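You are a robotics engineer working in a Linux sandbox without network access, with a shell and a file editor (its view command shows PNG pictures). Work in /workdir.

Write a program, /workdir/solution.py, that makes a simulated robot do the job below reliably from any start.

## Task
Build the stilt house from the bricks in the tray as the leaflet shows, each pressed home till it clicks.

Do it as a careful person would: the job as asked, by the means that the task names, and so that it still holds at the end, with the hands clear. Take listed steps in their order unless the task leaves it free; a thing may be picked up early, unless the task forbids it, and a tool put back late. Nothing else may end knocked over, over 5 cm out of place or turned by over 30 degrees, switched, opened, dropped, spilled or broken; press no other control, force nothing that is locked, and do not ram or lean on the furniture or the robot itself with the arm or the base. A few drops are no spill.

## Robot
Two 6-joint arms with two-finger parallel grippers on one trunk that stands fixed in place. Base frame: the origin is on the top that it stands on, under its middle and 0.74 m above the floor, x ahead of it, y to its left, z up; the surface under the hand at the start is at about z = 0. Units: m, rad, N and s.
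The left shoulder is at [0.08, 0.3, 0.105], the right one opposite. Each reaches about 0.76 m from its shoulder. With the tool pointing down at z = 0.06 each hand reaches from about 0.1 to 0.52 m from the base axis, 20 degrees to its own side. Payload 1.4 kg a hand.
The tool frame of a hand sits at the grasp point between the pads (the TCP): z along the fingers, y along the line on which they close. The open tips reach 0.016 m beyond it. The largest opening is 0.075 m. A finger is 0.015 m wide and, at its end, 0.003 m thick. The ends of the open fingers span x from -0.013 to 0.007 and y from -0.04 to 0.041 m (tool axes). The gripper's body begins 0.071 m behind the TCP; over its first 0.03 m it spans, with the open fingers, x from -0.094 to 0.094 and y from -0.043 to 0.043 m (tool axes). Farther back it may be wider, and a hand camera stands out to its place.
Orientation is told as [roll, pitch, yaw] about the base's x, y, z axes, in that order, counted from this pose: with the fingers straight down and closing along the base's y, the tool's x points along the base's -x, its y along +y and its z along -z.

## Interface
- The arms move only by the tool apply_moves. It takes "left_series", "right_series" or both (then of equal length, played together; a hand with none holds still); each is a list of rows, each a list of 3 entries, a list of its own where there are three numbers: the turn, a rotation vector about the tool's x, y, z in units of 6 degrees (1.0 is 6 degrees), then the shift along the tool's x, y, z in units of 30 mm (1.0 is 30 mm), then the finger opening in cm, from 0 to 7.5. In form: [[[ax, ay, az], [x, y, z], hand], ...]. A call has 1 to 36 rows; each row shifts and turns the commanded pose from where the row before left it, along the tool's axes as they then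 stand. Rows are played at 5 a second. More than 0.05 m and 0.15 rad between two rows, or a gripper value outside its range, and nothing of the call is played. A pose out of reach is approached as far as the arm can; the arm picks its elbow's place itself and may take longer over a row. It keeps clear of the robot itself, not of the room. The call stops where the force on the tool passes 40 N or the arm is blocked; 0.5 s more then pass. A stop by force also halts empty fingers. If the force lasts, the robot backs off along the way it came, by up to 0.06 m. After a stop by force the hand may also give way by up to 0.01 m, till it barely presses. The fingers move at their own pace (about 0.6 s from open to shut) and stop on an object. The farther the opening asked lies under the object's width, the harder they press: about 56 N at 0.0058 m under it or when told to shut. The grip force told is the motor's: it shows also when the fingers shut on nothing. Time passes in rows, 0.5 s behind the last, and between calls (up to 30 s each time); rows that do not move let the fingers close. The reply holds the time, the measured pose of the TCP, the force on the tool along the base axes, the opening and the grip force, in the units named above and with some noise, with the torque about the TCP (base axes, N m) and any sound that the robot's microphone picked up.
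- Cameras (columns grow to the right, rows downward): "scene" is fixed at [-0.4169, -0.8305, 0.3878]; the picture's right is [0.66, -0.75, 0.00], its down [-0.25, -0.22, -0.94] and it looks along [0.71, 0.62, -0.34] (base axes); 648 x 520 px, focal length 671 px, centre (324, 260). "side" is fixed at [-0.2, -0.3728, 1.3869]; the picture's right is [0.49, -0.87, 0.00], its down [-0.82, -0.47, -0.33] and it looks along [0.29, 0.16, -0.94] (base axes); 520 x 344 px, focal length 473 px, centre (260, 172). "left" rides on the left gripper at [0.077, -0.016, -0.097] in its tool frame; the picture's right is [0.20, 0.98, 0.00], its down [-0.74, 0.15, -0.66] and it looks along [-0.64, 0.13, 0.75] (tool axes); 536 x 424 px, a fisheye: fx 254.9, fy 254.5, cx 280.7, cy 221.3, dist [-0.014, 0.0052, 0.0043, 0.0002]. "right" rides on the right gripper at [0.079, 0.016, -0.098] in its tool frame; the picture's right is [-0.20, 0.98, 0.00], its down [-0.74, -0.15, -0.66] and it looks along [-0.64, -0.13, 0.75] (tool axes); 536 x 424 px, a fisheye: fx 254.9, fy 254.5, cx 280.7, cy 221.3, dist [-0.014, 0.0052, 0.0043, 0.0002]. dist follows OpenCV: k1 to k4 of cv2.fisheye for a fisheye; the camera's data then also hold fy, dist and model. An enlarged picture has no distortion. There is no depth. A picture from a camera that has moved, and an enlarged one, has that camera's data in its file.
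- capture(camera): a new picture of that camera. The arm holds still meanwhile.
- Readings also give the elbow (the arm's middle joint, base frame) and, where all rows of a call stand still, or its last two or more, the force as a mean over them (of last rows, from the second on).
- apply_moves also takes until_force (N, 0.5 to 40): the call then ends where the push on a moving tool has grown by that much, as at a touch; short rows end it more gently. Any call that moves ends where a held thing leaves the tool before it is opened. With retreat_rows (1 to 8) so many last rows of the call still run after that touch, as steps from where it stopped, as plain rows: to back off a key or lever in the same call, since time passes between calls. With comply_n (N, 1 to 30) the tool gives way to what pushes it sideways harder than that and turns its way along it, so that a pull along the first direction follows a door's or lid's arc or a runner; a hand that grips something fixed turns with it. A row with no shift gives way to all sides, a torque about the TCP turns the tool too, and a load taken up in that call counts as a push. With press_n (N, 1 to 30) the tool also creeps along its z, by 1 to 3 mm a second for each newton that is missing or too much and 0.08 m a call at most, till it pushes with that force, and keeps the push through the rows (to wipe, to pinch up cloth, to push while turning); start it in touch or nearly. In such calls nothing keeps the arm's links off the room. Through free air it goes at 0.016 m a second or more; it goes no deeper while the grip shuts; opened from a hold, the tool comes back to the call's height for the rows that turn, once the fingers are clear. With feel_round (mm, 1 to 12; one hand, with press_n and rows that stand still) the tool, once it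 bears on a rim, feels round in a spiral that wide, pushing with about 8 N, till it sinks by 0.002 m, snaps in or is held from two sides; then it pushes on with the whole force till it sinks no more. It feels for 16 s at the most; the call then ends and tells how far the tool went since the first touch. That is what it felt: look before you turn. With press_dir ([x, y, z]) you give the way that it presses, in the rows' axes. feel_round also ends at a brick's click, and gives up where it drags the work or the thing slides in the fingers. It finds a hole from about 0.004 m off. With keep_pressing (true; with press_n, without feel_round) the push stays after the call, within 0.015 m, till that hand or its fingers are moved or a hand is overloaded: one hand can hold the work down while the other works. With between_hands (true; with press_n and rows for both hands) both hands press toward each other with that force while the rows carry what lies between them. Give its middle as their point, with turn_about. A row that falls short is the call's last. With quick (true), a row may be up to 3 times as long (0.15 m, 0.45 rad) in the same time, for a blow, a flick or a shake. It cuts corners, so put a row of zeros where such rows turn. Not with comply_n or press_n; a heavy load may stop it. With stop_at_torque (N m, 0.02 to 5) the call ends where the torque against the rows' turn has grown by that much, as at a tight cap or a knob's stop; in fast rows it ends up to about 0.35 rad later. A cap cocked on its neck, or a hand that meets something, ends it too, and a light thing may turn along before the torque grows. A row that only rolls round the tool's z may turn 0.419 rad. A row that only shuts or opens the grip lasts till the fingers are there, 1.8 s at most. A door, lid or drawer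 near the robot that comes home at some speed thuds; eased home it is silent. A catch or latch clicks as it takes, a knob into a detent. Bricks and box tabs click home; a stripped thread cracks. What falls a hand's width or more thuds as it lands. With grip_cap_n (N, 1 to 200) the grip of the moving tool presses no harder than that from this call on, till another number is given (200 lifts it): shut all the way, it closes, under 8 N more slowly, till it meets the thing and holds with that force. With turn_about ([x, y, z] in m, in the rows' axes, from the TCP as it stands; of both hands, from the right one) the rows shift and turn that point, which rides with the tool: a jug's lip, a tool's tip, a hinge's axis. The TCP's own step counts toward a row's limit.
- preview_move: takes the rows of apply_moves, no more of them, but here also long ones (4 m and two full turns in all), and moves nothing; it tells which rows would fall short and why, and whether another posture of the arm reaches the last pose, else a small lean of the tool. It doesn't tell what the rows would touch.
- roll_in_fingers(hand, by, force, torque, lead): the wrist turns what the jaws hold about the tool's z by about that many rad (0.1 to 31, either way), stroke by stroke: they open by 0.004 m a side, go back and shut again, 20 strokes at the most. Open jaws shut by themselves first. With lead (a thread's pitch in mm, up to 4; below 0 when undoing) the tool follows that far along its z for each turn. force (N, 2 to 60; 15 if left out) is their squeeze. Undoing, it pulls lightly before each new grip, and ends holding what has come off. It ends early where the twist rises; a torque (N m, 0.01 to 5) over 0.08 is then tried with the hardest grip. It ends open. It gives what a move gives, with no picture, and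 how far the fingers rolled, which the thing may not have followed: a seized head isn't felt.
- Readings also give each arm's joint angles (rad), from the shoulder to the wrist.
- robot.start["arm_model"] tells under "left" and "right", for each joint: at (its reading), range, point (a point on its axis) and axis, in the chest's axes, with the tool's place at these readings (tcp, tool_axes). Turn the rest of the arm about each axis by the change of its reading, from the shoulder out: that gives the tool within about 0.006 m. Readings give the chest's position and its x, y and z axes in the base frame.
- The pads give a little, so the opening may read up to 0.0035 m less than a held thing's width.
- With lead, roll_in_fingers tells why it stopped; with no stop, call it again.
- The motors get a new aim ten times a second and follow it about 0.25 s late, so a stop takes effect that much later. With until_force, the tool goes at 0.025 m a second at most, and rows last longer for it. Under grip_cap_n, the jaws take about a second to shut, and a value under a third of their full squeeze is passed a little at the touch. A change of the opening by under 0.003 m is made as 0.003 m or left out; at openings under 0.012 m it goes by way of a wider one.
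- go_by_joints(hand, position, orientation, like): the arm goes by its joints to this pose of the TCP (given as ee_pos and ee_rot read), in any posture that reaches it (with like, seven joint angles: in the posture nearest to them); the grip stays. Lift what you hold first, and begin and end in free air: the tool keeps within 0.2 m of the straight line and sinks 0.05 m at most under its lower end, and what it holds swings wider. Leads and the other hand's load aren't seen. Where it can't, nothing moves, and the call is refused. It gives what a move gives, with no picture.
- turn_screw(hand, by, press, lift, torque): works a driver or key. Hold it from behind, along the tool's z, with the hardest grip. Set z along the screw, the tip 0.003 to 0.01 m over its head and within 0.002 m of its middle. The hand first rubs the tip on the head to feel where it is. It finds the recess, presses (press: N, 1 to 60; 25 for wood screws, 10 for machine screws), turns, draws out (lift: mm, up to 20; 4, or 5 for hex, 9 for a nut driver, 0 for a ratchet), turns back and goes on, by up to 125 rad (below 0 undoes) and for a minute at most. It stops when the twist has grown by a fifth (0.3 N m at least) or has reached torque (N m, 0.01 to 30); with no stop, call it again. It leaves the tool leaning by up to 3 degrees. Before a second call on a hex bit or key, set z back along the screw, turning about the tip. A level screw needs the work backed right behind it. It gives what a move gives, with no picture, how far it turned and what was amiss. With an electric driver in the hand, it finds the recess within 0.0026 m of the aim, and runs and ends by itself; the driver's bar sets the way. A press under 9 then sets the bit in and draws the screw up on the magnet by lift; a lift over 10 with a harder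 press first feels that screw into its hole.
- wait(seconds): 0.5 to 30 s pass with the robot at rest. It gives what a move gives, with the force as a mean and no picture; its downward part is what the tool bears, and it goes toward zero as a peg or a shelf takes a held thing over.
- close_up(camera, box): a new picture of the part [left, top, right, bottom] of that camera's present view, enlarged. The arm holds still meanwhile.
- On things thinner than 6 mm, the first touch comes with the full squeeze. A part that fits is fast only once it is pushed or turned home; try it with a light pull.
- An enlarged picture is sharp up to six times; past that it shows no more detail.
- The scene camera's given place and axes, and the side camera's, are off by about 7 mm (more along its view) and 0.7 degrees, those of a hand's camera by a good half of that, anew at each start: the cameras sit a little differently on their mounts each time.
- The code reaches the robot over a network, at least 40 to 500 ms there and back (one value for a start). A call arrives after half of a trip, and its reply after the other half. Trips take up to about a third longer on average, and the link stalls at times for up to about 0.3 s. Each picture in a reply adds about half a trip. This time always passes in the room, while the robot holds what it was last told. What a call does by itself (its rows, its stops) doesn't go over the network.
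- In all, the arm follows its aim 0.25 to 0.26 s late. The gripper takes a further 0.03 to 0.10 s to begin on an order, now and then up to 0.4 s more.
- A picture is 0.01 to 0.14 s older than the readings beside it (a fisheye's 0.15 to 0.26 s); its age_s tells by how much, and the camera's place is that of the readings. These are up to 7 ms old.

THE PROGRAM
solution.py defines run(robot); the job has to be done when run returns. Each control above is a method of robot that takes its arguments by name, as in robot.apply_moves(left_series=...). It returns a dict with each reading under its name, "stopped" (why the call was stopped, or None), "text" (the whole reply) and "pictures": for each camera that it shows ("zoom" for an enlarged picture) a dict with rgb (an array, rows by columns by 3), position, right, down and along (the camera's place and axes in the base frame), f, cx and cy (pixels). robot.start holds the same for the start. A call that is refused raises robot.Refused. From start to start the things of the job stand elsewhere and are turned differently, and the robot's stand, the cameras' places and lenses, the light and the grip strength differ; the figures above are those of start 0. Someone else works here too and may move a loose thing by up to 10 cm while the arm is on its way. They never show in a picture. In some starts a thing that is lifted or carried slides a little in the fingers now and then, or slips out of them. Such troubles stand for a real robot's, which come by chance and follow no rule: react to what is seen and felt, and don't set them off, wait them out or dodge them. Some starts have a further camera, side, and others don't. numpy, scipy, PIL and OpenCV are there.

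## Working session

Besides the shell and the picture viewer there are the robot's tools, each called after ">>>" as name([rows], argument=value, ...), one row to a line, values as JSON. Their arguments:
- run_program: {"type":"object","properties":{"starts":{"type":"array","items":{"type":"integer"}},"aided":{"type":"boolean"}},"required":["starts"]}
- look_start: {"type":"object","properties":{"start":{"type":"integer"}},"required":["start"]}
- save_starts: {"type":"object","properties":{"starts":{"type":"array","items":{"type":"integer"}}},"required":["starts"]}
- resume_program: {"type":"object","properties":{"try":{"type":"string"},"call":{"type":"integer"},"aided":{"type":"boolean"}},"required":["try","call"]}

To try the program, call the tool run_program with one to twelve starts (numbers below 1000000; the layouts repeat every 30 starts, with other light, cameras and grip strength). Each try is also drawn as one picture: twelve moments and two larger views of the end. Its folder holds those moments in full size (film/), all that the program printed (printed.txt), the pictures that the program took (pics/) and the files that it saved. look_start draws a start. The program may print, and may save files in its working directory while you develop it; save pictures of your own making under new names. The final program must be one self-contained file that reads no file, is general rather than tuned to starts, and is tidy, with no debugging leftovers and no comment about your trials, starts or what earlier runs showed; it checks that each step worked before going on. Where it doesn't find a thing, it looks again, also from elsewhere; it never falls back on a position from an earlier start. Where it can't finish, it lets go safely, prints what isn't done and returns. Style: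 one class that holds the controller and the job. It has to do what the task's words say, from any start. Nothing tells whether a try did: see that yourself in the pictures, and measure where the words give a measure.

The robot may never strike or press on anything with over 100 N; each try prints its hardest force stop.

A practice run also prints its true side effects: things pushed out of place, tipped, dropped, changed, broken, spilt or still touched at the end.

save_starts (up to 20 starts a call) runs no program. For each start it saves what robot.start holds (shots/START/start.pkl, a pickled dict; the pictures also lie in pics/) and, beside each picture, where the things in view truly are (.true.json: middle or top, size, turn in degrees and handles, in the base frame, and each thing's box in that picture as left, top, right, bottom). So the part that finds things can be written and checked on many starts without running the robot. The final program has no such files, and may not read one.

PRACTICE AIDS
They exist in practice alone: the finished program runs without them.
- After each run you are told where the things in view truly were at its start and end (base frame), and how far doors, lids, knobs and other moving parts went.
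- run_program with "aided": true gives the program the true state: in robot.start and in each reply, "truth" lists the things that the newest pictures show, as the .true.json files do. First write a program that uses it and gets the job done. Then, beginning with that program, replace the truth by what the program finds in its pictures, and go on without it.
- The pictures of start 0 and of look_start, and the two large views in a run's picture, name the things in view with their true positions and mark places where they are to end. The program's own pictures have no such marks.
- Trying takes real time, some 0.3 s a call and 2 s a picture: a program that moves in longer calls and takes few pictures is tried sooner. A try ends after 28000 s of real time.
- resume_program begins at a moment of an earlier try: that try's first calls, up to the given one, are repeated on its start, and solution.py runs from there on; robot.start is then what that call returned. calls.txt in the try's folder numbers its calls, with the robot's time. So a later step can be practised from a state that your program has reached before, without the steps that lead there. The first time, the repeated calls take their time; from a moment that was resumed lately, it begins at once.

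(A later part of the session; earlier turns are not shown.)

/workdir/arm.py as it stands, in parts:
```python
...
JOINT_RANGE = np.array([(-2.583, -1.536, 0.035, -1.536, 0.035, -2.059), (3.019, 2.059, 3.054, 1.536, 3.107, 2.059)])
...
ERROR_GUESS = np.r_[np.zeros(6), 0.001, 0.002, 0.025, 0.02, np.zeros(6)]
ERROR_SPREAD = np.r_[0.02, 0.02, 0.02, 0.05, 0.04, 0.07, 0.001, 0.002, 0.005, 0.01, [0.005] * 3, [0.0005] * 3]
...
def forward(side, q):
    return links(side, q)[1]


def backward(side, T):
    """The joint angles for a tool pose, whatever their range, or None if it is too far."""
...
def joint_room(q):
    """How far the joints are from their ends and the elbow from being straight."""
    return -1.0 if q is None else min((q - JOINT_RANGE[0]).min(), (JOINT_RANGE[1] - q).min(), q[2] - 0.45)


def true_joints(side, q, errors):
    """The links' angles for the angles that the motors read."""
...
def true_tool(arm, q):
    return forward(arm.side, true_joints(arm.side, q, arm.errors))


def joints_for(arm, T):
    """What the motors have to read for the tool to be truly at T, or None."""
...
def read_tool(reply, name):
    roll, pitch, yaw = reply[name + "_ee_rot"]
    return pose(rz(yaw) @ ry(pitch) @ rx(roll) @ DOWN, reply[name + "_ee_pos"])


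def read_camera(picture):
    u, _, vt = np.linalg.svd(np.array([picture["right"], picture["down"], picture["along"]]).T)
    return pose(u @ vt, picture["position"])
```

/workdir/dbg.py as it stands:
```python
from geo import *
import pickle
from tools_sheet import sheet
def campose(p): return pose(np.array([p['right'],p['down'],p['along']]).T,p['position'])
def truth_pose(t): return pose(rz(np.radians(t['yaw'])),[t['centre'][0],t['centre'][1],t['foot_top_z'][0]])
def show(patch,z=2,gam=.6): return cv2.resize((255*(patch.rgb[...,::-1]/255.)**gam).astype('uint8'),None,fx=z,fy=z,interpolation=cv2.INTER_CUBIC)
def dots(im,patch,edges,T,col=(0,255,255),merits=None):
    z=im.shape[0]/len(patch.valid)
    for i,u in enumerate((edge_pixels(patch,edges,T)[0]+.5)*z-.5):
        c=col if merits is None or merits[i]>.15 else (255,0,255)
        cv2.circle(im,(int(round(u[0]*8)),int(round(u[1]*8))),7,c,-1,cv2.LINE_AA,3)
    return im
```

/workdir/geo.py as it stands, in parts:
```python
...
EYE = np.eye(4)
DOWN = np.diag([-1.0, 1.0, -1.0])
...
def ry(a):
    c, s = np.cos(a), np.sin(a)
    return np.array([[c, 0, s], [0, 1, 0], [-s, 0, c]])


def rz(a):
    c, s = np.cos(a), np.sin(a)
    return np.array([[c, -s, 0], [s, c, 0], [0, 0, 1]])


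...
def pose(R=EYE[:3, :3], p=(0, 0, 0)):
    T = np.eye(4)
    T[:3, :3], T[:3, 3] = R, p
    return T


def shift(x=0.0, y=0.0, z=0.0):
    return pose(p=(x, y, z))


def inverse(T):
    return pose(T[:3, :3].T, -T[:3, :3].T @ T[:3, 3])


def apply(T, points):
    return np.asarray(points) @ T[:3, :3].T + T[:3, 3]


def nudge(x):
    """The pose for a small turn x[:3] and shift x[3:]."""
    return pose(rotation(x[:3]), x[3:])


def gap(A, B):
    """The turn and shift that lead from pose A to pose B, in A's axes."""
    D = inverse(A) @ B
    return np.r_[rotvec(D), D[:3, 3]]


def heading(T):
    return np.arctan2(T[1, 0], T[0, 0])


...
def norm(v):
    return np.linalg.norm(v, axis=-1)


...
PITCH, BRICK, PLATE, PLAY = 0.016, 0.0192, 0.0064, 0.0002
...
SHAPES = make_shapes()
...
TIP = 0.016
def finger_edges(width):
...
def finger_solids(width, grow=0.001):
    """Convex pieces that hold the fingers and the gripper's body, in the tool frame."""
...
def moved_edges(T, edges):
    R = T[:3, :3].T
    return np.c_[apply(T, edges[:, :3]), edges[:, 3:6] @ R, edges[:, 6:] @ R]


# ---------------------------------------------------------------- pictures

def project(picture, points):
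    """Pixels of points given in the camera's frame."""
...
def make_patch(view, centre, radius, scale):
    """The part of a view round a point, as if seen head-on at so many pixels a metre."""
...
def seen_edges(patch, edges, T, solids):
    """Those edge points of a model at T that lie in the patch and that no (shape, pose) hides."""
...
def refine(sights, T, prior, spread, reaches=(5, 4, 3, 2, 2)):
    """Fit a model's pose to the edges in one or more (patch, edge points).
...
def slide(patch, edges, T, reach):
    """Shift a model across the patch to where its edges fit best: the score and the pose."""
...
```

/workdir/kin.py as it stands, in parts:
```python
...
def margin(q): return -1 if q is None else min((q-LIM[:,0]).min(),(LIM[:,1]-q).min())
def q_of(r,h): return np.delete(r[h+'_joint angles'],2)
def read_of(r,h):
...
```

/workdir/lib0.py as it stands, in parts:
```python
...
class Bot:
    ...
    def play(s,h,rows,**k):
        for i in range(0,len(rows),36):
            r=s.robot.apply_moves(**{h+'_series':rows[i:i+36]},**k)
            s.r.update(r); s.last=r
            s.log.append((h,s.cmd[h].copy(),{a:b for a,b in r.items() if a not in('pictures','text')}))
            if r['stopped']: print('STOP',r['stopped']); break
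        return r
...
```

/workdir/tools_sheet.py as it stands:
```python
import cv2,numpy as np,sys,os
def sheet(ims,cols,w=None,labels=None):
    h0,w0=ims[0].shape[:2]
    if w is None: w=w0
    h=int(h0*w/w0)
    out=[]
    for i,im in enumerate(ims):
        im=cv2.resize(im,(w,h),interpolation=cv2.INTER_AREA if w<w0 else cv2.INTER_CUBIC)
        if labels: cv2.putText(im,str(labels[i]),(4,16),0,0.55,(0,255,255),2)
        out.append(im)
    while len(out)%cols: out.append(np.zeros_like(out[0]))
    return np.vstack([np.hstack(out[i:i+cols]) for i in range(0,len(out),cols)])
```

View /workdir/v/a.png

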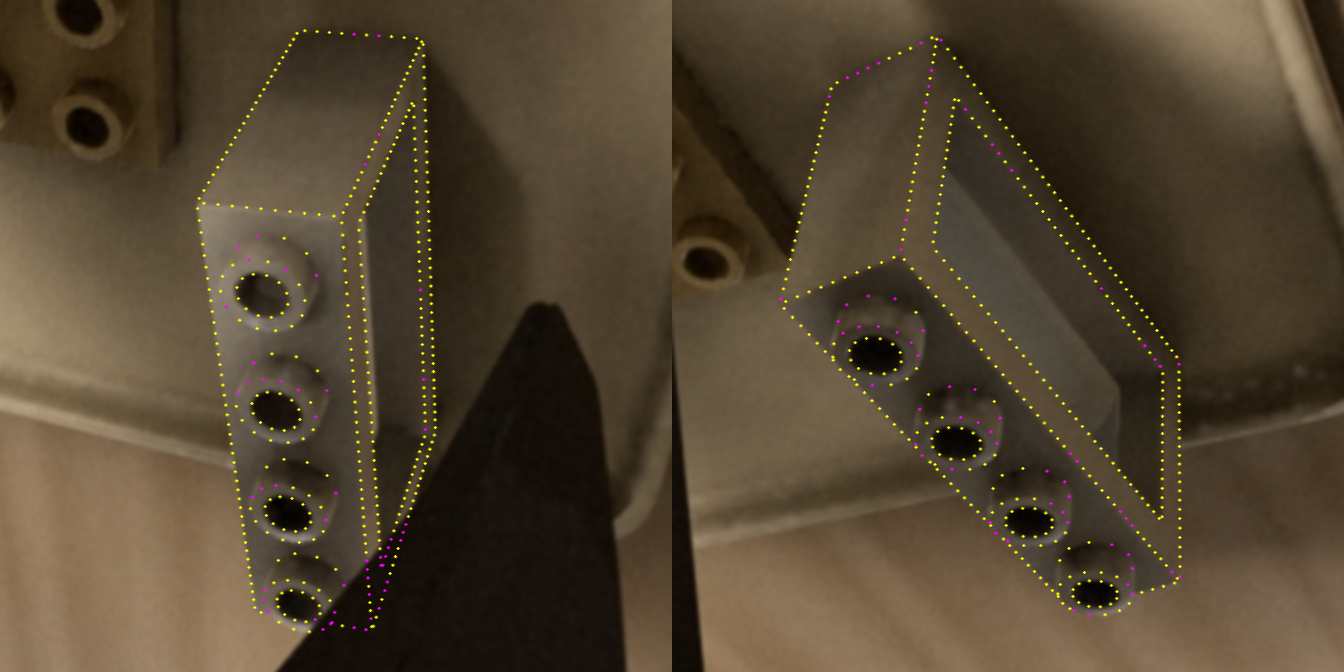

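```bash
cd /workdir && sed -i 's/^SLOPE_LIP = .*/SLOPE_LIP = 0.00675/' geo.py && cat > body.py <<'EOF'
from arm import *

TRAY = 0.004


class Trouble(Exception):
    """A step did not go as it should."""


def line(side, a, b):
    """Joint angles along the straight way of the tool from one posture to another."""
    A, B = forward(side, a), forward(side, b)
    step = gap(A, B)
    way = [backward(side, A @ nudge(step * t)) for t in np.linspace(0, 1, 3 + int(norm(step[3:]) / 0.006))]
    return sweep(a, b) if any(q is None for q in way) else np.array(way)


def sweep(a, b):
    return np.linspace(a, b, 3 + int(np.abs(b - a).max() / 0.03))


def timed(side, way, pace):
    """A way's postures row by row, with a soft start and end."""
    poses = [forward(side, q) for q in way]
    steps = np.array([gap(a, b) for a, b in zip(poses, poses[1:])])
    run = np.r_[0, np.cumsum(np.maximum(norm(steps[:, :3]) / 0.125, norm(steps[:, 3:]) / 0.04) / pace + 1e-9)]
    for count in range(1, 999):
        i = np.arange(count) + 0.5
        done = np.cumsum(np.minimum(1, np.minimum(i / 1.5, i[::-1] / 2.5)))
        if done[-1] >= run[-1]:
            return np.array([np.interp(done * run[-1] / done[-1], run, angles) for angles in way.T]).T


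def model_edges(pieces):
    return np.vstack([moved_edges(place, shape.edges) for shape, place in pieces])


def placed(pieces, T):
    return [(shape, T @ place) for shape, place in pieces]


class Controller:
    def __init__(self, robot):
        self.robot = robot
        self.arms = self.right, self.left = [self.make_arm(*a) for a in (("right", 1), ("left", -1))]

    def make_arm(self, name, side):
        start = self.robot.start
        tool, lens = read_tool(start, name), start["pictures"][name]
        mount, q = inverse(tool) @ read_camera(lens), backward(side, tool)
        return NS(name=name, side=side, q=q, command=None, lean=np.zeros(6), opening=0.075, width=0.075, held=None,
                  lag=1e-3 * np.array([(-5, -14, -17, -7, -9, -10), (5, 14, 10, 8, 9, 10)]), lens=lens,
                  told_mount=mount, mount=mount, errors=ERROR_GUESS.copy(), sightings=[])

    # ------------------------------------------------------------ moving

    def call(self, control, **arguments):
        reply = getattr(self.robot, control)(**arguments)
        for arm in self.arms:
            if arm.name + "_ee_pos" in reply:
                q = backward(arm.side, read_tool(reply, arm.name))
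                arm.q = np.delete(reply[arm.name + "_joint angles"], 2) if joint_room(q) < 0 else q
                arm.width = reply[arm.name + "_width"]
        self.reply = reply
        return reply

    def resync(self, arm):
        """Put the commanded pose, which a stop leaves unknown, where the hand is."""
        tool = forward(arm.side, arm.q)
        R = tool[:3, :3] @ DOWN
        angles = [np.arctan2(R[2, 1], R[2, 2]), -np.arcsin(R[2, 0]), heading(R)]
        arm.command, arm.lean = arm.q, np.zeros(6)
        self.call("go_by_joints", hand=arm.name, position=tool[:3, 3].tolist(), orientation=[float(a) for a in angles])

    def play(self, arm, commands, **options):
        """Command these postures, one a row; tells whether all were played."""
        rows, last = [], forward(arm.side, arm.command)
        for q in commands:
            goal = forward(arm.side, q)
            whole = gap(last, goal)
            count = int(max(norm(whole[:3]) / 0.148, norm(whole[3:]) / 0.049)) + 1
            poses = [last @ nudge(whole * i / count) for i in range(count + 1)]
            for step in map(gap, poses, poses[1:]):
                rows.append([(step[:3] / np.radians(6)).tolist(), (step[3:] / 0.03).tolist(), float(100 * arm.opening)])
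            last = goal
        for i in range(0, len(rows), 36):
            reply = self.call("apply_moves", **{arm.name + "_series": rows[i:i + 36]}, **options)
            if reply["stopped"] or any("out of reach" in key for key in reply):
                arm.command = None
                return False
        arm.command = None if "press_n" in options else commands[-1]
        return True

    def follow(self, arm, ways, pace=1.0, hold=0, **options):
        """Go along ways of postures, leading each joint by what its friction holds it back."""
        if arm.command is None:
            self.resync(arm)
        commands, last = [], ways[0][0]
        for way in ways:
            for q in timed(arm.side, way, pace):
                arm.lean = np.where(np.abs(q - last) > 3e-4, np.where(q > last, arm.lag[1], arm.lag[0]), arm.lean)
                commands.append(np.clip(q + arm.lean, JOINT_RANGE[0] + 0.01, JOINT_RANGE[1] - 0.01))
                last = q
        return self.play(arm, commands + commands[-1:] * hold, **options)

    def settle(self, arm, goal, within=0.0005):
        """Bring the joints to a posture in spite of their friction, and learn that friction."""
        if arm.command is None:
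            self.resync(arm)
        for _ in range(6):
            miss = gap(forward(arm.side, arm.q), forward(arm.side, goal))
            if norm(miss[3:]) < within and norm(miss[:3]) < 8 * within:
                return True
            way = (goal > arm.q).astype(int)
            moved = np.abs(goal - arm.q) > (0.0005, 0.0005, 0.0005, 0.001, 0.001, 0.002)
            lag, now = arm.lag[way, range(6)], arm.command - arm.q
            lag = np.where(way, np.maximum(lag, now), np.minimum(lag, now))
            command = np.where(moved, goal + lag, arm.command)
            if not self.play(arm, [(arm.command + command) / 2, command]):
                return False
            arm.lag[way[moved], moved] = np.clip(command - arm.q, -0.03, 0.03)[moved]
            arm.lean = command - goal
        return False

    def grip(self, arm, opening, **options):
        if arm.command is None:
            self.resync(arm)
        arm.opening = float(np.clip(opening, 0, 0.075))
        self.play(arm, [arm.command] * 2, **options)

    def tool(self, arm):
        return true_tool(arm, arm.q)

    # ------------------------------------------------------------ seeing

    def look(self, arm, centre, radius):
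        """An enlarged picture of a ball in the room, or None if that is out of view."""
        aim = apply(inverse(self.tool(arm) @ arm.mount), centre)
        middle, half = project(arm.lens, aim), max(45, 1.05 * arm.lens["f"] * np.arctan(radius / norm(aim)))
        size = arm.lens["rgb"].shape[1::-1]
        if (middle < 10).any() or (middle + 10 > size).any():
            return None
        box = np.clip([middle - half, middle + half], 0, size).ravel()
        picture = self.robot.close_up(camera=arm.name, box=box.tolist())["pictures"]["zoom"]
        return self.view_of(arm, picture)

    def view_of(self, arm, picture):
        q = backward(arm.side, read_camera(picture) @ inverse(arm.told_mount))
        tool = true_tool(arm, q)
        return NS(picture=picture, q=q, tool=tool, camera=tool @ arm.mount @ nudge(arm.errors[10:]),
                  hand=[(solid, tool) for solid in finger_solids(arm.width)])

    def fit(self, view, pieces, guess, spread, reach, turns=(0,), others=(), centre=None, radius=None):
        """Find a model of (shape, pose) pieces within reach of a guessed pose, turned by one of turns."""
        edges = model_edges(pieces)
        if centre is None:
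            middle = (edges[:, :3].min(0) + edges[:, :3].max(0)) / 2
            centre, radius = apply(guess, middle), norm(edges[:, :3] - middle).max() + 0.003
        ray = view.camera[:3, 3] - centre
        sharp = view.picture["f"] / norm(ray)

        def seen(patch, T):
            return seen_edges(patch, edges, T, view.hand + list(others) + placed(pieces, T))

        patch = make_patch(view, centre, radius + reach, min(2000, 180 / (radius + reach), 1.5 * sharp))
        depths = np.arange(-2, 3) * 0.03 if spread[5] > 0.01 else [0]
        found = []
        for turn in turns:
            T = guess @ pose(rz(turn))
            e = seen(patch, T)
            found += [(*slide(patch, e, shift(*ray * depth) @ T, reach), e) for depth in depths if len(e) > 20]
        fits = []
        for _, T, e in sorted(found, key=lambda a: -a[0])[:3]:
            prior = guess @ pose(rz(heading(inverse(guess) @ T))) if len(turns) > 5 else guess
            fits.append((refine([(patch, e)], T, prior, spread), prior))
        if not fits:
            return NS(T=guess, score=0, count=0)
        best, prior = max(fits, key=lambda f: f[0].score)
        patch = make_patch(view, apply(best.T @ inverse(guess), centre), radius, min(3500, 300 / radius, 1.5 * sharp))
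        e = seen(patch, best.T)
        if len(e) < 20:
            return NS(T=guess, score=0, count=0)
        best = refine([(patch, e)], best.T, prior, spread)
        best.patch, best.edges = patch, e
        return best

    def find_mount(self, arm):
        """Find where the camera truly sits from how it sees the fingers."""
        sights = []
        for opening in (0.04, 0.075):
            self.grip(arm, opening)
            self.play(arm, [arm.command])
            view = self.look(arm, apply(self.tool(arm), (0, 0, -0.005)), 0.06)
            patch = make_patch(NS(picture=view.picture, camera=arm.told_mount), (0, 0, 0), 0.06, 3000)
            sights.append((patch, seen_edges(patch, finger_edges(arm.width), EYE, [])))
        ray = arm.told_mount[:3, 3] / norm(arm.told_mount[:3, 3])
        starts = sorted((slide(*sight, shift(*ray * depth), 0.014) for sight in sights
                         for depth in np.linspace(-0.012, 0.012, 13)), key=lambda a: -a[0])
        fit = max((refine(sights, T, EYE, [0.007] * 3 + [0.005] * 3) for _, T in starts[:5]), key=lambda f: f.score)
        arm.mount = inverse(fit.T) @ arm.told_mount
        return fit.score

    def calibrate(self, arm, base, loose):
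        """Fit the arm's errors, and the base plate's pose, to all sightings of that plate."""
        def plate(x):
            return base @ pose(rz(x[16]), (x[17], x[18], x[19]))

        def misses(x):
            mount = arm.mount @ nudge(x[10:16])
            seen = [forward(arm.side, true_joints(arm.side, q, x)) @ mount @ X for q, X in arm.sightings]
            return np.r_[np.ravel([gap(T, plate(x)) / np.repeat((0.003, 0.0007), 3) for T in seen]),
                         (x[:16] - ERROR_GUESS) / ERROR_SPREAD, x[16:] / (10 * loose, loose, loose, 0.0002)]

        x = least_squares(misses, np.r_[arm.errors, 0, 0, 0, 0], loss="soft_l1", f_scale=2, x_scale=0.01).x
        arm.errors = x[:16]
        return plate(x)
EOF
cat > dev.py <<'EOF'
"""development-only helpers: logging, recording, overlays"""
import time,pickle,os,traceback
from dbg import *
np.set_printoptions(precision=2,suppress=True,linewidth=220)
LOG=open('log.txt','w')
def log(*a): print(*a,file=LOG,flush=True)
class Rec:
    def __init__(s,robot):
        s._r=robot; s.start=robot.start; s.Refused=robot.Refused; s.n=0; s.f=open('rec.pkl','wb'); s.truth={}; s.clock=0
        pickle.dump(robot.start,s.f)
    def __getattr__(s,name):
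        def f(**k):
            s.n+=1
            try: r=getattr(s._r,name)(**k)
            except s.Refused as e:
                log('REFUSED',name,e); pickle.dump((name,k,str(e)),s.f); raise
            c=dict(r)
            if 'pictures' in r: c['pictures']={a:dict(p,rgb=cv2.imencode('.png',p['rgb'])[1]) for a,p in r['pictures'].items()}
            pickle.dump((name,k,c),s.f); s.f.flush(); s.last=r; s.clock=r.get('clock',s.clock)
            return r
        return f
def overlay(name,*fits):
    ims=[cv2.resize(dots(show(f.patch,2),f.patch,f.edges,f.T,merits=f.merits),(500,500),interpolation=cv2.INTER_AREA) for f in fits if f.count]
    if ims: cv2.imwrite(name+'.jpg',np.hstack(ims))
EOF
cat > solution.py <<'EOF'
import sys; sys.path.insert(0,'/workdir')
from body import *; from dev import *
def down(p,yaw=0,pitch=0): return pose(rz(yaw)@ry(pitch)@DOWN,p)
def run(robot):
    try: go(Rec(robot))
    except Exception: log(traceback.format_exc())
def go(robot):
    c=Controller(robot); a=c.right; truth=robot.start['truth']; G=[(SHAPES['green'],EYE)]
    base=truth_pose([t for t in truth if 'green' in t['name']][0])
    def to(T,straight=False,**k):
        q=joints_for(a,T); assert joint_room(q)>0.02
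        c.follow(a,[line(1,a.q,q) if straight else sweep(a.q,q)],**k); return q
    def fine(T,pace=.4):
        n=robot.n; q=to(T,True,pace=pace); ok=c.settle(a,q); log('   fine',ok,robot.n-n,gap(T,c.tool(a))*1e3,a.lag[0]*1e3,a.lag[1]*1e3)
    to(down([.2,-.5,.14],-1)); log('mount',c.find_mount(a),gap(a.told_mount,a.mount)*1e3)
    for yaw,d,z in((0,.03,.13),(.8,.02,.1),(1.6,.0,.13),(.3,.0,.07),(-.8,.0,.12),(-.3,.06,.1)):
        T=down(base[:3,3]+rz(yaw)@[-d,0,z]+[-.03,0,0],yaw)
        if joint_room(joints_for(a,T))<.05: continue
        to(T,hold=1); v=c.look(a,base[:3,3],.11); first=not a.sightings
        f=c.fit(v,G,base,[.06 if first else .02]*3+[.03]*3,.03 if first else .012,np.radians([-6,-4,-2,0,2,4,6] if first else [0])[::1])
        log('cal %.2f'%f.score,gap(base,f.T)*1e3)
        if f.score>.45: a.sightings.append((v.q,inverse(v.camera)@f.T)); base=c.calibrate(a,base,.02)
    log('errors',a.errors*1e3,base[:3,3])
    cells=[(-.032,.048),(.032,.048),(-.032,-.016),(.032,-.016)]; k=0; house=list(G)
    for t in truth:
        kind=t['name'].split()[0]
        if kind not in('brown','blue') or k>2: continue
        P=truth_pose(t); S=SHAPES[kind]
        others=[np.array(u['centre']) for u in truth if u is not t]
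        best=None
        for i in range(4):
            g=down([0,0,.008+TIP],i*np.pi/2); q=joints_for(a,P@g); room=min(joint_room(q),joint_room(joints_for(a,shift(z=.1)@P@g)))
            if room<.05: continue
            free=min(norm((apply(P@g,p)-o)[:2]) for o in others for p in([0,.03,0],[0,-.03,0],[-.03,.03,0],[-.03,-.03,0]))
            s=min(free,.05)*30-abs(q[5])*.2
            if best is None or s>best[0]: best=(s,g)
        if best is None or t['centre'][0]>.38: continue
        g=best[1]; c.grip(a,.05)
        to(shift(z=.1)@P@g); to(shift(z=.04)@P@g,True,hold=1)
        f=c.fit(c.look(a,apply(P,[0,0,.01]),.05),[(S,EYE)],P,[.004,.004,.05,.01,.01,.001],.012); overlay(f'pick{k}',f)
        log(kind,'pick %.2f'%f.score,gap(P,f.T)*1e3); P=f.T
        fine(shift(z=.02)@P@g); fine(P@g); H=inverse(c.tool(a))@P
        c.grip(a,0); log('  width',a.width,c.reply['right_grasp_force'])
        to(shift(z=.1)@P@g,True,hold=1)
        def inhand(H,v,spread):
            T=v.tool@H; f=c.fit(v,[(S,EYE)],T,spread,.004); return f,inverse(v.tool)@f.T
        v=c.look(a,apply(c.tool(a)@H,[0,0,.01]),.04); f,H2=inhand(H,v,[.02,.02,.03,.002,.002,.001]); overlay(f'hand{k}',f)
        log('  inhand %.2f'%f.score,gap(H,H2)*1e3,'H',H2[:3,3]*1e3); H=H2
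        L=max((pose(rz(i*np.pi/2),(*cells[k],PLATE)) for i in range(4)),key=lambda L:(lambda q:-9 if joint_room(q)<.1 else -abs(q[5]-.3))(joints_for(a,base@L@inverse(H))))
        to(shift(z=.08)@base@L@inverse(H)); to(shift(z=.02)@base@L@inverse(H),True,hold=1)
        def measure(tag):
            nonlocal base,H
            v=c.look(a,apply(base@L,[0,0,.01]),.075)
            fh,H=inhand(H,v,[.01,.01,.02,.001,.001,.001])
            fb=c.fit(v,house,base,[.01,.01,.02,.003,.003,.002],.005,others=[(S,fh.T)],centre=apply(base@L,[0,0,0]),radius=.07); base=fb.T
            overlay(f'{tag}{k}_{robot.n}',fh,fb); rel=gap(base@L,fh.T)
            log('  ',tag,robot.n,'%.2f %.2f'%(fh.score,fb.score),'rel',rel*1e3,'H',gap(inverse(g),H)*1e3,'base',base[:3,3]*1e3,'F',c.reply['right_ft_force']); return rel
        measure('hover')
        for off in([.003,.002,.0012,.0006,0],[.002,.001,0],[0,0])[k]:
            D=L@shift(off*.6,off*.8,0)
            fine(base@D@shift(z=.008)@inverse(H)); c.play(a,[a.command]); measure('near')
            fine(base@D@shift(z=.005)@inverse(H)); c.play(a,[a.command]); measure('touch')
            clicked=False
            for F in(8,20,35):
                if a.command is None: c.resync(a)
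                d=(inverse(c.tool(a))@base)[:3,2]; t0=c.tool(a)
                c.play(a,[a.command]*12,press_n=F,press_dir=(-d).tolist(),keep_pressing=True)
                r=c.reply; log('  PRESS off',off,'F',F,'moved',gap(t0,c.tool(a))*1e3,{x:r[x] for x in r if not x.startswith(('left','chest','text','truth','pict','right_ee','right_j','right_el','right jo'))})
                clicked|='click' in r['text'].lower()
                if clicked: log(r['text'])
                measure('pressed'); a.command=a.q
                if clicked: break
            a.command=None; c.resync(a); c.play(a,[a.command]); measure('relaxed')
            if clicked: break
            to(shift(z=.012)@c.tool(a),True,pace=.3,hold=1); measure('up')
        c.grip(a,.045); to(shift(z=.04)@c.tool(a),True,pace=.5,hold=1); house.append((S,L))
        v=c.look(a,apply(base@L,[0,0,.01]),.075); fb=c.fit(v,house,base,[.01,.01,.02,.003,.003,.002],.005,centre=apply(base@L,[0,0,0]),radius=.07); base=fb.T
        f=c.fit(v,[(S,EYE)],base@L,[.03,.03,.03,.003,.003,.003],.005); log('  after %.2f'%f.score,gap(base@L,f.T)*1e3); overlay(f'after{k}',f,fb)
        to(shift(z=.06)@c.tool(a),True); k+=1
EOF
python3 -c "
import sys; sys.path.insert(0,'.'); import body"; rm -f log.txt
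```

```text
(no output)
```

>>> run_program(starts=[0,9], aided=true)

```text
start 0: the program ran to its end; ended at 75 s after 63 calls; force stops 0; side effects: house is still touched; picture: runs/009_start0/film.png
truly, at the start (base frame, m): green base plate middle [0.324, -0.205, 0.009], turned 77.0 degrees; brown two-by-two brick middle [0.226, -0.62, 0.012], turned 90.0 degrees; brown two-by-two brick middle [0.189, -0.429, 0.016], turned -92.0 degrees; brown two-by-two brick middle [0.252, -0.016, 0.016], turned 84.0 degrees; brown two-by-two brick middle [0.252, -0.554, 0.016], turned -5.0 degrees; beige three-by-six building plate middle [0.317, -0.492, 0.009], turned 92.0 degrees; beige three-by-six building plate middle [0.353, 0.087, 0.009], turned 78.0 degrees; white one-by-four window frame middle [0.203, 0.049, 0.025], turned 159.0 degrees; white one-by-four window frame middle [0.205, -0.365, 0.025], turned -104.0 degrees; yellow one-by-four window frame middle [0.259, 0.198, 0.021], turned -50.0 degrees; yellow one-by-four window frame middle [0.387, -0.014, 0.025], turned 72.0 degrees; red three-by-four sloped brick middle [0.318, -0.387, 0.016], turned -177.0 degrees; red three-by-four sloped brick middle [0.318, -0.038, 0.016], turned 3.0 degrees; black two-by-four building plate middle [0.081, -0.537, 0.005], turned -162.0 degrees; grey two-by-two sloped brick middle [0.377, -0.525, 0.016], turned 14.0 degrees; blue two-by-two brick middle [0.233, 0.12, 0.016], turned 104.0 degrees
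truly, at the end (base frame, m): green base plate middle [0.324, -0.205, 0.009], turned 77.0 degrees; brown two-by-two brick middle [0.269, -0.227, 0.026], turned 167.0 degrees; brown two-by-two brick middle [0.189, -0.429, 0.016], turned -92.0 degrees; brown two-by-two brick middle [0.252, -0.016, 0.016], turned 84.0 degrees; brown two-by-two brick middle [0.252, -0.554, 0.016], turned -6.0 degrees; beige three-by-six building plate middle [0.317, -0.492, 0.009], turned 92.0 degrees; beige three-by-six building plate middle [0.353, 0.087, 0.009], turned 78.0 degrees; white one-by-four window frame middle [0.203, 0.049, 0.025], turned 159.0 degrees; white one-by-four window frame middle [0.205, -0.365, 0.025], turned -104.0 degrees; yellow one-by-four window frame middle [0.259, 0.198, 0.021], turned -50.0 degrees; yellow one-by-four window frame middle [0.387, -0.014, 0.025], turned 72.0 degrees; red three-by-four sloped brick middle [0.318, -0.387, 0.016], turned -177.0 degrees; red three-by-four sloped brick middle [0.318, -0.038, 0.016], turned 3.0 degrees; black two-by-four building plate middle [0.081, -0.537, 0.005], turned -162.0 degrees; grey two-by-two sloped brick middle [0.377, -0.525, 0.016], turned 14.0 degrees; blue two-by-two brick middle [0.233, 0.12, 0.016], turned 103.0 degrees

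start 9: the program ran to its end; ended at 83 s after 67 calls; force stops 0; side effects: house is still touched; picture: runs/009_start9/film.png
truly, at the start (base frame, m): green base plate middle [0.328, -0.254, 0.009], turned 113.0 degrees; brown two-by-two brick middle [0.253, -0.508, 0.016], turned 99.0 degrees; brown two-by-two brick middle [0.186, -0.494, 0.016], turned -93.0 degrees; brown two-by-two brick middle [0.39, 0.042, 0.016], turned 81.0 degrees; brown two-by-two brick middle [0.388, -0.509, 0.016], turned 165.0 degrees; beige three-by-six building plate middle [0.313, -0.559, 0.009], turned 91.0 degrees; beige three-by-six building plate middle [0.329, 0.003, 0.009], turned -91.0 degrees; white one-by-four window frame middle [0.19, -0.069, 0.025], turned -89.0 degrees; white one-by-four window frame middle [0.365, -0.617, 0.025], turned -83.0 degrees; yellow one-by-four window frame middle [0.247, -0.014, 0.025], turned -116.0 degrees; yellow one-by-four window frame middle [0.19, 0.023, 0.025], turned 86.0 degrees; red three-by-four sloped brick middle [0.317, -0.455, 0.016], turned -179.0 degrees; red three-by-four sloped brick middle [0.251, -0.103, 0.016], turned -63.0 degrees; black two-by-four building plate middle [0.114, -0.633, 0.005], turned 80.0 degrees; grey two-by-two sloped brick middle [0.187, -0.433, 0.016], turned 90.0 degrees; blue two-by-two brick middle [0.394, -0.085, 0.016], turned -76.0 degrees
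truly, at the end (base frame, m): green base plate middle [0.293, -0.214, 0.009], turned 112.0 degrees; brown two-by-two brick middle [0.298, -0.303, 0.016], turned -157.0 degrees; brown two-by-two brick middle [0.186, -0.494, 0.016], turned -93.0 degrees; brown two-by-two brick middle [0.39, 0.042, 0.016], turned 81.0 degrees; brown two-by-two brick middle [0.388, -0.509, 0.016], turned 165.0 degrees; beige three-by-six building plate middle [0.313, -0.559, 0.009], turned 91.0 degrees; beige three-by-six building plate middle [0.329, 0.003, 0.009], turned -91.0 degrees; white one-by-four window frame middle [0.19, -0.069, 0.025], turned -89.0 degrees; white one-by-four window frame middle [0.365, -0.617, 0.025], turned -83.0 degrees; yellow one-by-four window frame middle [0.247, -0.014, 0.025], turned -116.0 degrees; yellow one-by-four window frame middle [0.19, 0.023, 0.025], turned 86.0 degrees; red three-by-four sloped brick middle [0.317, -0.455, 0.016], turned -179.0 degrees; red three-by-four sloped brick middle [0.251, -0.103, 0.016], turned -63.0 degrees; black two-by-four building plate middle [0.114, -0.633, 0.005], turned 80.0 degrees; grey two-by-two sloped brick middle [0.187, -0.433, 0.016], turned 90.0 degrees; blue two-by-two brick middle [0.394, -0.085, 0.016], turned -76.0 degrees
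```

```bash
cd /workdir && cut -c1-420 runs/009_start0/log.txt; echo; cut -c1-300 runs/009_start9/log.txt
```

```text
mount 0.7495363162545394 [ 5.46  4.49  1.45 -2.18 -3.47  2.15]
cal 0.63 [-19.28 -20.85  38.21   7.95   1.72  -3.11]
cal 0.62 [-0.83  2.95  5.31 -0.67 -1.45 -0.18]
cal 0.63 [ 3.18  3.02  3.02 -0.76 -0.38  0.88]
cal 0.63 [ -0.07  -0.36 -10.83  -1.07  -0.06  -0.86]
cal 0.66 [ 1.23  1.6  -9.71 -0.31 -0.85  0.09]
cal 0.62 [ 3.31 -4.53  4.71  1.    1.42 -0.13]
errors [  0.13 -14.6    1.97  40.15   2.52  70.91   0.92   2.13  24.75  21.06  -3.34  -3.65   0.53  -0.17   0.21   0.17] [ 0.31 -0.21  0.  ]
brown pick 0.48 [  0.38   0.27 -34.23   0.34  10.98   2.33]
   fine False 7 [-0.11  2.46 -4.51  0.94  0.09  0.29] [ -3.91 -21.9  -19.17  -4.03 -10.49 -10.25] [-0.53 14.    8.63  8.45  7.41 13.31]
   fine True 3 [-0.11  0.35  1.45 -0.06 -0.16  0.25] [ -3.91 -22.28 -21.43  -4.03  -9.28 -11.03] [ 1.14 20.9   8.63  9.08  7.66 13.31]
  width 0.0309 55.8
  inhand 0.43 [ 3.45  5.1   2.9  -1.72  1.09  1.48] H [-1.67 -0.93 22.26]
   hover 40 0.49 0.57 rel [-6.66 -2.99 -5.62  3.24  0.31 19.96] H [ 4.56 11.14 -0.09 -0.84  0.73  2.73] base [ 313.24 -205.3     3.34] F [-0.4, 0.0, 1.6]
   fine False 7 [ 3.25  0.19 -3.24 -0.25 -0.45 -0.36] [ -3.78 -17.16 -16.25  -7.02  -8.59  -9.84] [-3.67 13.09  6.7  12.1   8.11  2.24]
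   near 49 0.57 0.57 rel [0.77 9.34 6.58 1.73 1.84 7.85] H [ 5.87 16.76 -0.81 -0.47  0.67  3.28] base [ 312.77 -206.38    4.28] F [-1.1, -0.3, -2.2]
   fine False 7 [-4.27 -2.61  0.49 -0.53  0.66 -0.02] [ -7.23 -12.11 -15.99  -2.54 -10.29  -9.84] [ 0.82 10.18  7.6   8.51  8.72  4.42]
   touch 58 0.57 0.56 rel [-0.07  6.56  1.74  1.66  2.43  5.47] H [ 7.29 21.89 -1.23 -0.42  0.65  3.56] base [ 313.28 -205.65    4.1 ] F [3.2, 1.0, 0.1]
  PRESS off 0.003 F 8 moved [-6.24 -4.37 -0.11 -0.05  0.41  1.35] {'stopped': None, 'clock': 71.5, 'right_ft_force': [2.9, -0.2, 9.1], 'right_mean force': [2.61, -0.23, 7.72], 'right_still pressing with': 8, 'right_torque': [0.04, 0.14, 0.0], 'right_width': 0.0309, 'right_grasp_force': 56.2}
   pressed 60 0.59 0.56 rel [-2.97 15.7   0.9   1.1   2.12  4.85] H [ 8.44 24.79 -0.83 -0.38  0.69  3.7 ] base [ 313.11 -205.65    3.52] F [2.9, -0.2, 9.1]
  PRESS off 0.003 F 20 moved [-10.    -0.22   2.98   0.49   0.19   1.23] {'stopped': None, 'clock': 74.7, 'right_ft_force': [1.9, -3.1, 22.0], 'right_mean force': [2.01, -2.2, 18.6], 'right_still pressing with': 20, 'right_torque': [0.16, 0.25, -0.01], 'right_width': 0.0309, 'right_grasp_force': 56.0}
   pressed 62 0.59 0.56 rel [-13.58  19.05  -8.13   1.25   2.15   4.78] H [ 9.65 27.18 -1.77 -0.38  0.71  3.77] base [ 312.68 -204.28    2.37] F [1.9, -3.1, 22.0]
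REFUSED apply_moves 35 is not a number from 1 to 30
Traceback (most recent call last):
  File "solution.py", line 5, in run
    try: go(Rec(robot))
         ~~^^^^^^^^^^^^
  File "solution.py", line 67, in go
    c.play(a,[a.command]*12,press_n=F,press_dir=(-d).tolist(),keep_pressing=True)
    ~~~~~~^^^^^^^^^^^^^^^^^^^^^^^^^^^^^^^^^^^^^^^^^^^^^^^^^^^^^^^^^^^^^^^^^^^^^^^
  File "/workdir/body.py", line 87, in play
    reply = self.call("apply_moves", **{arm.name + "_series": rows[i:i + 36]}, **options)
  File "/workdir/body.py", line 58, in call
    reply = getattr(self.robot, control)(**arguments)
  File "/workdir/dev.py", line 14, in f
    try: r=getattr(s._r,name)(**k)
           ~~~~~~~~~~~~~~~~~~^^^^^
Refused: 35 is not a number from 1 to 30


mount 0.7593346861915743 [ 8.26 -3.22 -3.27 -1.1  -2.22 -1.47]
cal 0.60 [-24.39  34.75  27.05  -0.87  -2.8   -3.71]
cal 0.57 [ 5.42  4.46  6.19 -1.6   0.3   0.51]
cal 0.58 [ 5.23 -0.58  4.13 -0.67  0.75  0.67]
cal 0.30 [ -0.45  -0.93 -19.55   0.76   2.1   -0.44]
cal 0.31 [  3.44  -4.83 -19.16   1.47   1.91   0.16]
cal 0.35 [ 0.62 -4.34 -6.09  3.12 17.67 -0.33]
errors [  0.03  -0.   -10.6   42.02 -35.5   40.34   1.     1.59  24.77  21.25  -2.86  -4.49  -2.15  -0.05   0.18   0.08] [ 0.32 -0.25  0.  ]
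brown pick 0.56 [ -0.86   0.39 -19.03   3.22   6.18  -0.72]
   fine False 7 [-3.32  0.07 -1.99 -1.61  2.03 -0.91] [ -7.23 -16.15  -8.08 -12.41 -10.9  -12.98] [ 2.54 10.76  7.52  7.49  8.32 10.44]
   fine False 7 [ 0.5  -2.22  0.03 -0.34  0.03  0.61] [ -2.6  -15.79  -9.54 -12.92 -10.72 -13.31] [ 0.73 14.38 11.44 11.62  8.19 11.13]
  width 0.0307 50.5
  inhand 0.48 [ 3.83 -2.61 -0.65 -0.52  0.94  0.02] H [-0.13 -0.96 23.38]
   hover 44 0.40 0.29 rel [-4.09  9.05  0.33 -1.57  2.18 20.8 ] H [ 2.   -1.28 -2.26  0.14  0.79  0.78] base [ 317.47 -246.85    3.67] F [0.1, 0.3, 1.3]
   fine False 7 [-1.92  2.55  4.18  1.13  0.84  1.45] [ -2.6  -16.65 -18.69 -10.04  -9.66 -14.79] [ 6.43 15.11  7.68  8.84 10.7   9.92]
   near 53 0.40 0.28 rel [-5.17 -1.17 -4.7   2.11  2.36  6.9 ] H [ 0.17  0.89 -2.85  0.32  0.71  1.03] base [ 316.89 -246.22    3.87] F [-3.7, -1.2, -0.8]
   fine False 7 [-0.61  3.17 -1.59  0.62  0.08 -0.24] [  1.88 -16.33 -15.03 -10.47  -6.72 -13.26] [ 6.99 12.68  9.55  4.52  8.6  11.43]
   touch 62 0.45 0.27 rel [-0.87 -1.34  5.16  2.02  1.59  5.47] H [-0.08  2.4   0.18  0.35  0.69  1.1 ] base [ 316.95 -246.86    3.72] F [-3.5, -0.8, -0.8]
  PRESS off 0.003 F 8 moved [ 0.6  -6.86  2.1  -5.03 -2.3  12.99] {'stopped': None, 'clock': 78.8, 'right_ft_force': [0.7, 0.5, 9.6], 'right_mean force': [-0.31, -0.27, 4.73], 'right_still pressing with': 8, 'right_torque': [0.17, 0.25, 0.03], 'right_width': 0.0306, 'right_grasp_force': 50.7}
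   pressed 64 0.44 0.28 rel [ 6.3  10.    7.64 -3.65  3.43 -7.11] H [ 2.02  6.26  1.8  -0.17  0.91  0.64] base [ 317.26 -247.55    3.1 ] F [0.7, 0.5, 9.6]
  PRESS off 0.003 F 20 moved [ 1.1   1.02  1.97  0.43 -0.04  0.6 ] {'stopped': None, 'clock': 82.2, 'right_ft_force': [1.3, 0.3, 21.2], 'right_mean force': [1.18, 0.32, 19.08], 'right_still pressing with': 20, 'right_torque': [0.31, 0.55, -0.01], 'right_width': 0.0306, 'right_grasp_force': 50.7}
   pressed 66 0.45 0.27 rel [ 9.09 11.68  8.35 -3.75  3.48 -7.18] H [ 3.45  8.54  2.35 -0.3   0.95  0.54] base [ 317.22 -247.72    2.43] F [1.3, 0.3, 21.2]
REFUSED apply_moves 35 is not a number from 1 to 30
Traceback (most recent call last):
  File "solution.py", line 5, in run
    try: go(Rec(robot))
         ~~^^^^^^^^^^^^
  File "solution.py", line 67, in go
    c.play(a,[a.command]*12,press_n=F,press_dir=(-d).tolist(),keep_pressing=True)
    ~~~~~~^^^^^^^^^^^^^^^^^^^^^^^^^^^^^^^^^^^^^^^^^^^^^^^^^^^^^^^^^^^^^^^^^^^^^^^
  File "/workdir/body.py", line 87, in play
    reply = self.call("apply_moves", **{arm.name + "_series": rows[i:i + 36]}, **options)
  File "/workdir/body.py", line 58, in call
    reply = getattr(self.robot, control)(**arguments)
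  File "/workdir/dev.py", line 14, in f
    try: r=getattr(s._r,name)(**k)
           ~~~~~~~~~~~~~~~~~~^^^^^
Refused: 35 is not a number from 1 to 30
```

```bash
cd /workdir && cat > rec.py <<'EOF'
from body import *
import pickle
def load(run):
    f=open(f'/workdir/runs/{run}/rec.pkl','rb'); start=pickle.load(f); out=[]
    while True:
        try: out.append(pickle.load(f))
        except EOFError: return start,out
def commands(start,calls,name='right'):
    side=1 if name=='right' else -1; T=read_tool(start,name); out=[]
    for i,(c,k,r) in enumerate(calls):
        if c=='go_by_joints' and k['hand']==name: o=k['orientation']; T=pose(rz(o[2])@ry(o[1])@rx(o[0])@DOWN,k['position'])
        elif c=='apply_moves' and name+'_series' in k:
            for w,p,g in k[name+'_series']: T=T@nudge(np.r_[np.radians(6)*np.array(w),.03*np.array(p)])
        else: continue
        if isinstance(r,dict): out.append((i+1,backward(side,T),backward(side,read_tool(r,name)),r))
    return out
EOF
python3 - <<'EOF'
import sys; sys.path.insert(0,'/workdir')
from rec import *
np.set_printoptions(precision=1,suppress=True,linewidth=200,formatter={'float':lambda x:'%6.1f'%x})
s,c=load('009_start0'); L=commands(s,c)
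for (n0,c0,q0,_),(n,c1,q1,r) in zip(L,L[1:]):
    if 23<n<58: print(n,'dc',(c1-c0)*1e3,'dq',(q1-q0)*1e3,'lag',(c1-q1)*1e3)
EOF
cd runs/009_start0; python3 -c "
import cv2,numpy as np
a=[cv2.imread(f) for f in ('pick0.jpg','hand0.jpg','near0_49.jpg','pressed0_62.jpg')]
cv2.imwrite('/workdir/v/a.png',np.vstack([np.hstack([a[0],a[2]]),np.hstack([a[1],a[3]])]))"
```

```text
25 dc [ -38.2  -38.0   86.3  -76.2    0.5    6.0] dq [ -27.5   -1.9   86.1  -73.8   -0.5    4.7] lag [  -6.3  -16.1    8.8  -10.1  -10.7    9.1]
26 dc [  -1.3   -2.1  -27.0   -3.1   -1.7    0.0] dq [  -2.5    0.3   -2.2   -4.5   -2.7    3.4] lag [  -5.1  -18.4  -16.0   -8.8   -9.7    5.7]
27 dc [  11.3   -2.4   27.0   18.1   19.7  -20.0] dq [   3.0   -1.1    1.7    0.5    2.6   -4.0] lag [   3.2  -19.7    9.3    8.8    7.4  -10.3]
28 dc [ -10.1   -1.2  -26.0    0.0  -18.7   -0.0] dq [  -2.5   -0.6    0.7    1.7   -0.8   -1.5] lag [  -4.5  -20.3  -17.4    7.1  -10.5   -8.8]
29 dc [   8.3   -0.7   -1.4   -0.0    0.0    0.0] dq [   3.2    0.6   -2.0    1.1   -0.8    2.2] lag [   0.7  -21.5  -16.8    6.0   -9.6  -11.0]
30 dc [  -7.7   -1.2   26.7  -16.8    0.0    0.0] dq [  -3.1   -0.8    1.3   -6.8    0.1   -4.2] lag [  -3.9  -21.9    8.6   -4.0   -9.7   -6.8]
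31 dc [   5.1    0.0  -26.1   17.6   -0.0   20.0] dq [   1.8   -0.8    1.7    5.1   -1.2   -0.2] lag [  -0.5  -21.1  -19.2    8.4   -8.5   13.3]
32 dc [  -4.6   53.8   79.2  -84.7   17.1    3.3] dq [  -4.2    9.3   56.1  -71.9    2.7    4.7] lag [  -0.9   23.4    4.0   -4.4    5.9   11.9]
33 dc [   3.4    9.4  -27.8    0.0  -17.9    0.0] dq [   2.0   11.9   -2.9   -1.5   -2.8    2.1] lag [   0.5   20.9  -20.9   -2.8   -9.3    9.8]
34 dc [   1.0  -45.3   -1.8   12.5   17.9  -23.6] dq [   0.3   -2.1   -1.2    0.6    1.0   -2.7] lag [   1.1  -22.3  -21.4    9.1    7.7  -11.0]
35 dc [   0.0    0.0    0.0    0.0    0.0    0.0] dq [   0.8   -2.3    0.1    0.0   -0.2    0.8] lag [   0.3  -19.9  -21.5    9.0    7.8  -11.8]
36 dc [   0.0   10.4 -351.8  384.1    0.0   -0.8] dq [   1.4  -28.2 -356.9  384.2    0.3   -0.6] lag [  -1.1   18.6  -16.4    9.0    7.5  -12.0]
38 dc [1436.2 -618.8  783.3 -184.0  -23.1  120.6] dq [1431.8 -581.8  753.1 -164.1  -19.0  101.1] lag [   3.3  -18.3   13.8  -10.9    3.4    7.5]
39 dc [  -0.0   85.8  203.3 -245.6   16.9  -24.3] dq [  -2.8   50.8  211.5 -252.3    3.7  -10.8] lag [   6.1   16.7    5.6   -4.2   16.7   -6.1]
41 dc [ -11.1   22.5   36.2  -51.4    0.5  -11.0] dq [  -2.0   27.7   31.5  -49.4    4.0   -5.0] lag [  -3.0   11.5   10.3   -6.2   13.2  -12.0]
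42 dc [   5.0  -43.2    1.6   -2.2    5.5   -0.0] dq [   3.3  -16.1    0.6   -0.7    7.8    0.1] lag [  -1.3  -15.6   11.3   -7.7   10.9  -12.1]
43 dc [  -5.0   43.2    1.0   -1.5  -22.5   -0.0] dq [  -1.0    7.8    5.1   -2.1   -3.0   -0.9] lag [  -5.3   19.8    7.2   -7.0   -8.6  -11.3]
44 dc [  -1.4  -36.5  -32.7   -0.0    0.0   -0.0] dq [  -3.0   -0.9   -6.4   -2.5    0.2   -4.1] lag [  -3.8  -15.8  -19.1   -4.5   -8.7   -7.2]
45 dc [   4.0   -0.0   28.6   16.8   -0.0   24.3] dq [   3.9   -4.1    2.8    0.8   -0.4   14.9] lag [  -3.7  -11.6    6.7   11.5   -8.4    2.2]
46 dc [  -2.5   35.4   -0.0    2.4   -0.0  -24.3] dq [  -2.4   10.6    0.7    1.7   -1.1  -12.3] lag [  -3.8   13.1    6.0   12.1   -7.3   -9.8]
47 dc [  -0.0  -35.6  -26.2    0.0   20.1   -0.0] dq [   0.3   -5.3   -4.0    3.9    4.8   -1.8] lag [  -4.0  -17.2  -16.2    8.2    8.1   -8.0]
48 dc [   0.0    0.0    0.0    0.0    0.0    0.0] dq [   0.2   -0.8   -0.2    0.1    0.4    0.2] lag [  -4.2  -16.4  -16.0    8.1    7.7   -8.2]
50 dc [  -6.7   38.5   28.2  -22.7  -22.7   -2.2] dq [  -4.3    6.6    6.7   -9.6   -4.0   -1.3] lag [  -6.6   15.6    5.5   -5.1  -11.1   -9.1]
51 dc [  -2.8    2.5  -22.9   19.1   -2.5    0.0] dq [  -0.3    7.2   -1.5    3.6   -1.2   -0.2] lag [  -9.1   10.9  -16.0   10.4  -12.4   -8.9]
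52 dc [  -2.5  -32.8   -0.0  -19.1   -1.3   -0.0] dq [  -4.4   -2.5   -2.0   -0.4   -1.0    0.6] lag [  -7.2  -19.3  -14.0   -8.3  -12.7   -9.5]
53 dc [   5.4   -2.2   22.9   -1.3   -0.0   -0.0] dq [   0.5   -9.3    2.3   -4.2   -2.5   -0.5] lag [  -2.3  -12.3    6.6   -5.4  -10.3   -9.0]
54 dc [   1.4   30.3    0.0   18.7   20.5    0.0] dq [  -0.5    7.8    0.4    4.8    1.5   -4.5] lag [  -0.4   10.2    6.3    8.5    8.7   -4.5]
55 dc [   1.9  -23.2    0.0  -15.8    0.0   12.1] dq [   1.1   -0.9   -1.9   -0.8    1.8    3.1] lag [   0.4  -12.1    8.2   -6.5    7.0    4.5]
56 dc [   0.8    0.0    1.5   -1.1  -20.8    2.3] dq [   0.4   -1.1    2.1   -5.0   -3.6    2.4] lag [   0.8  -11.0    7.6   -2.5  -10.3    4.4]
57 dc [   0.0    0.0    0.0    0.0    0.0    0.0] dq [   0.4    0.1   -0.1   -0.0    0.0    0.4] lag [   0.4  -11.1    7.7   -2.5  -10.3    4.0]
```

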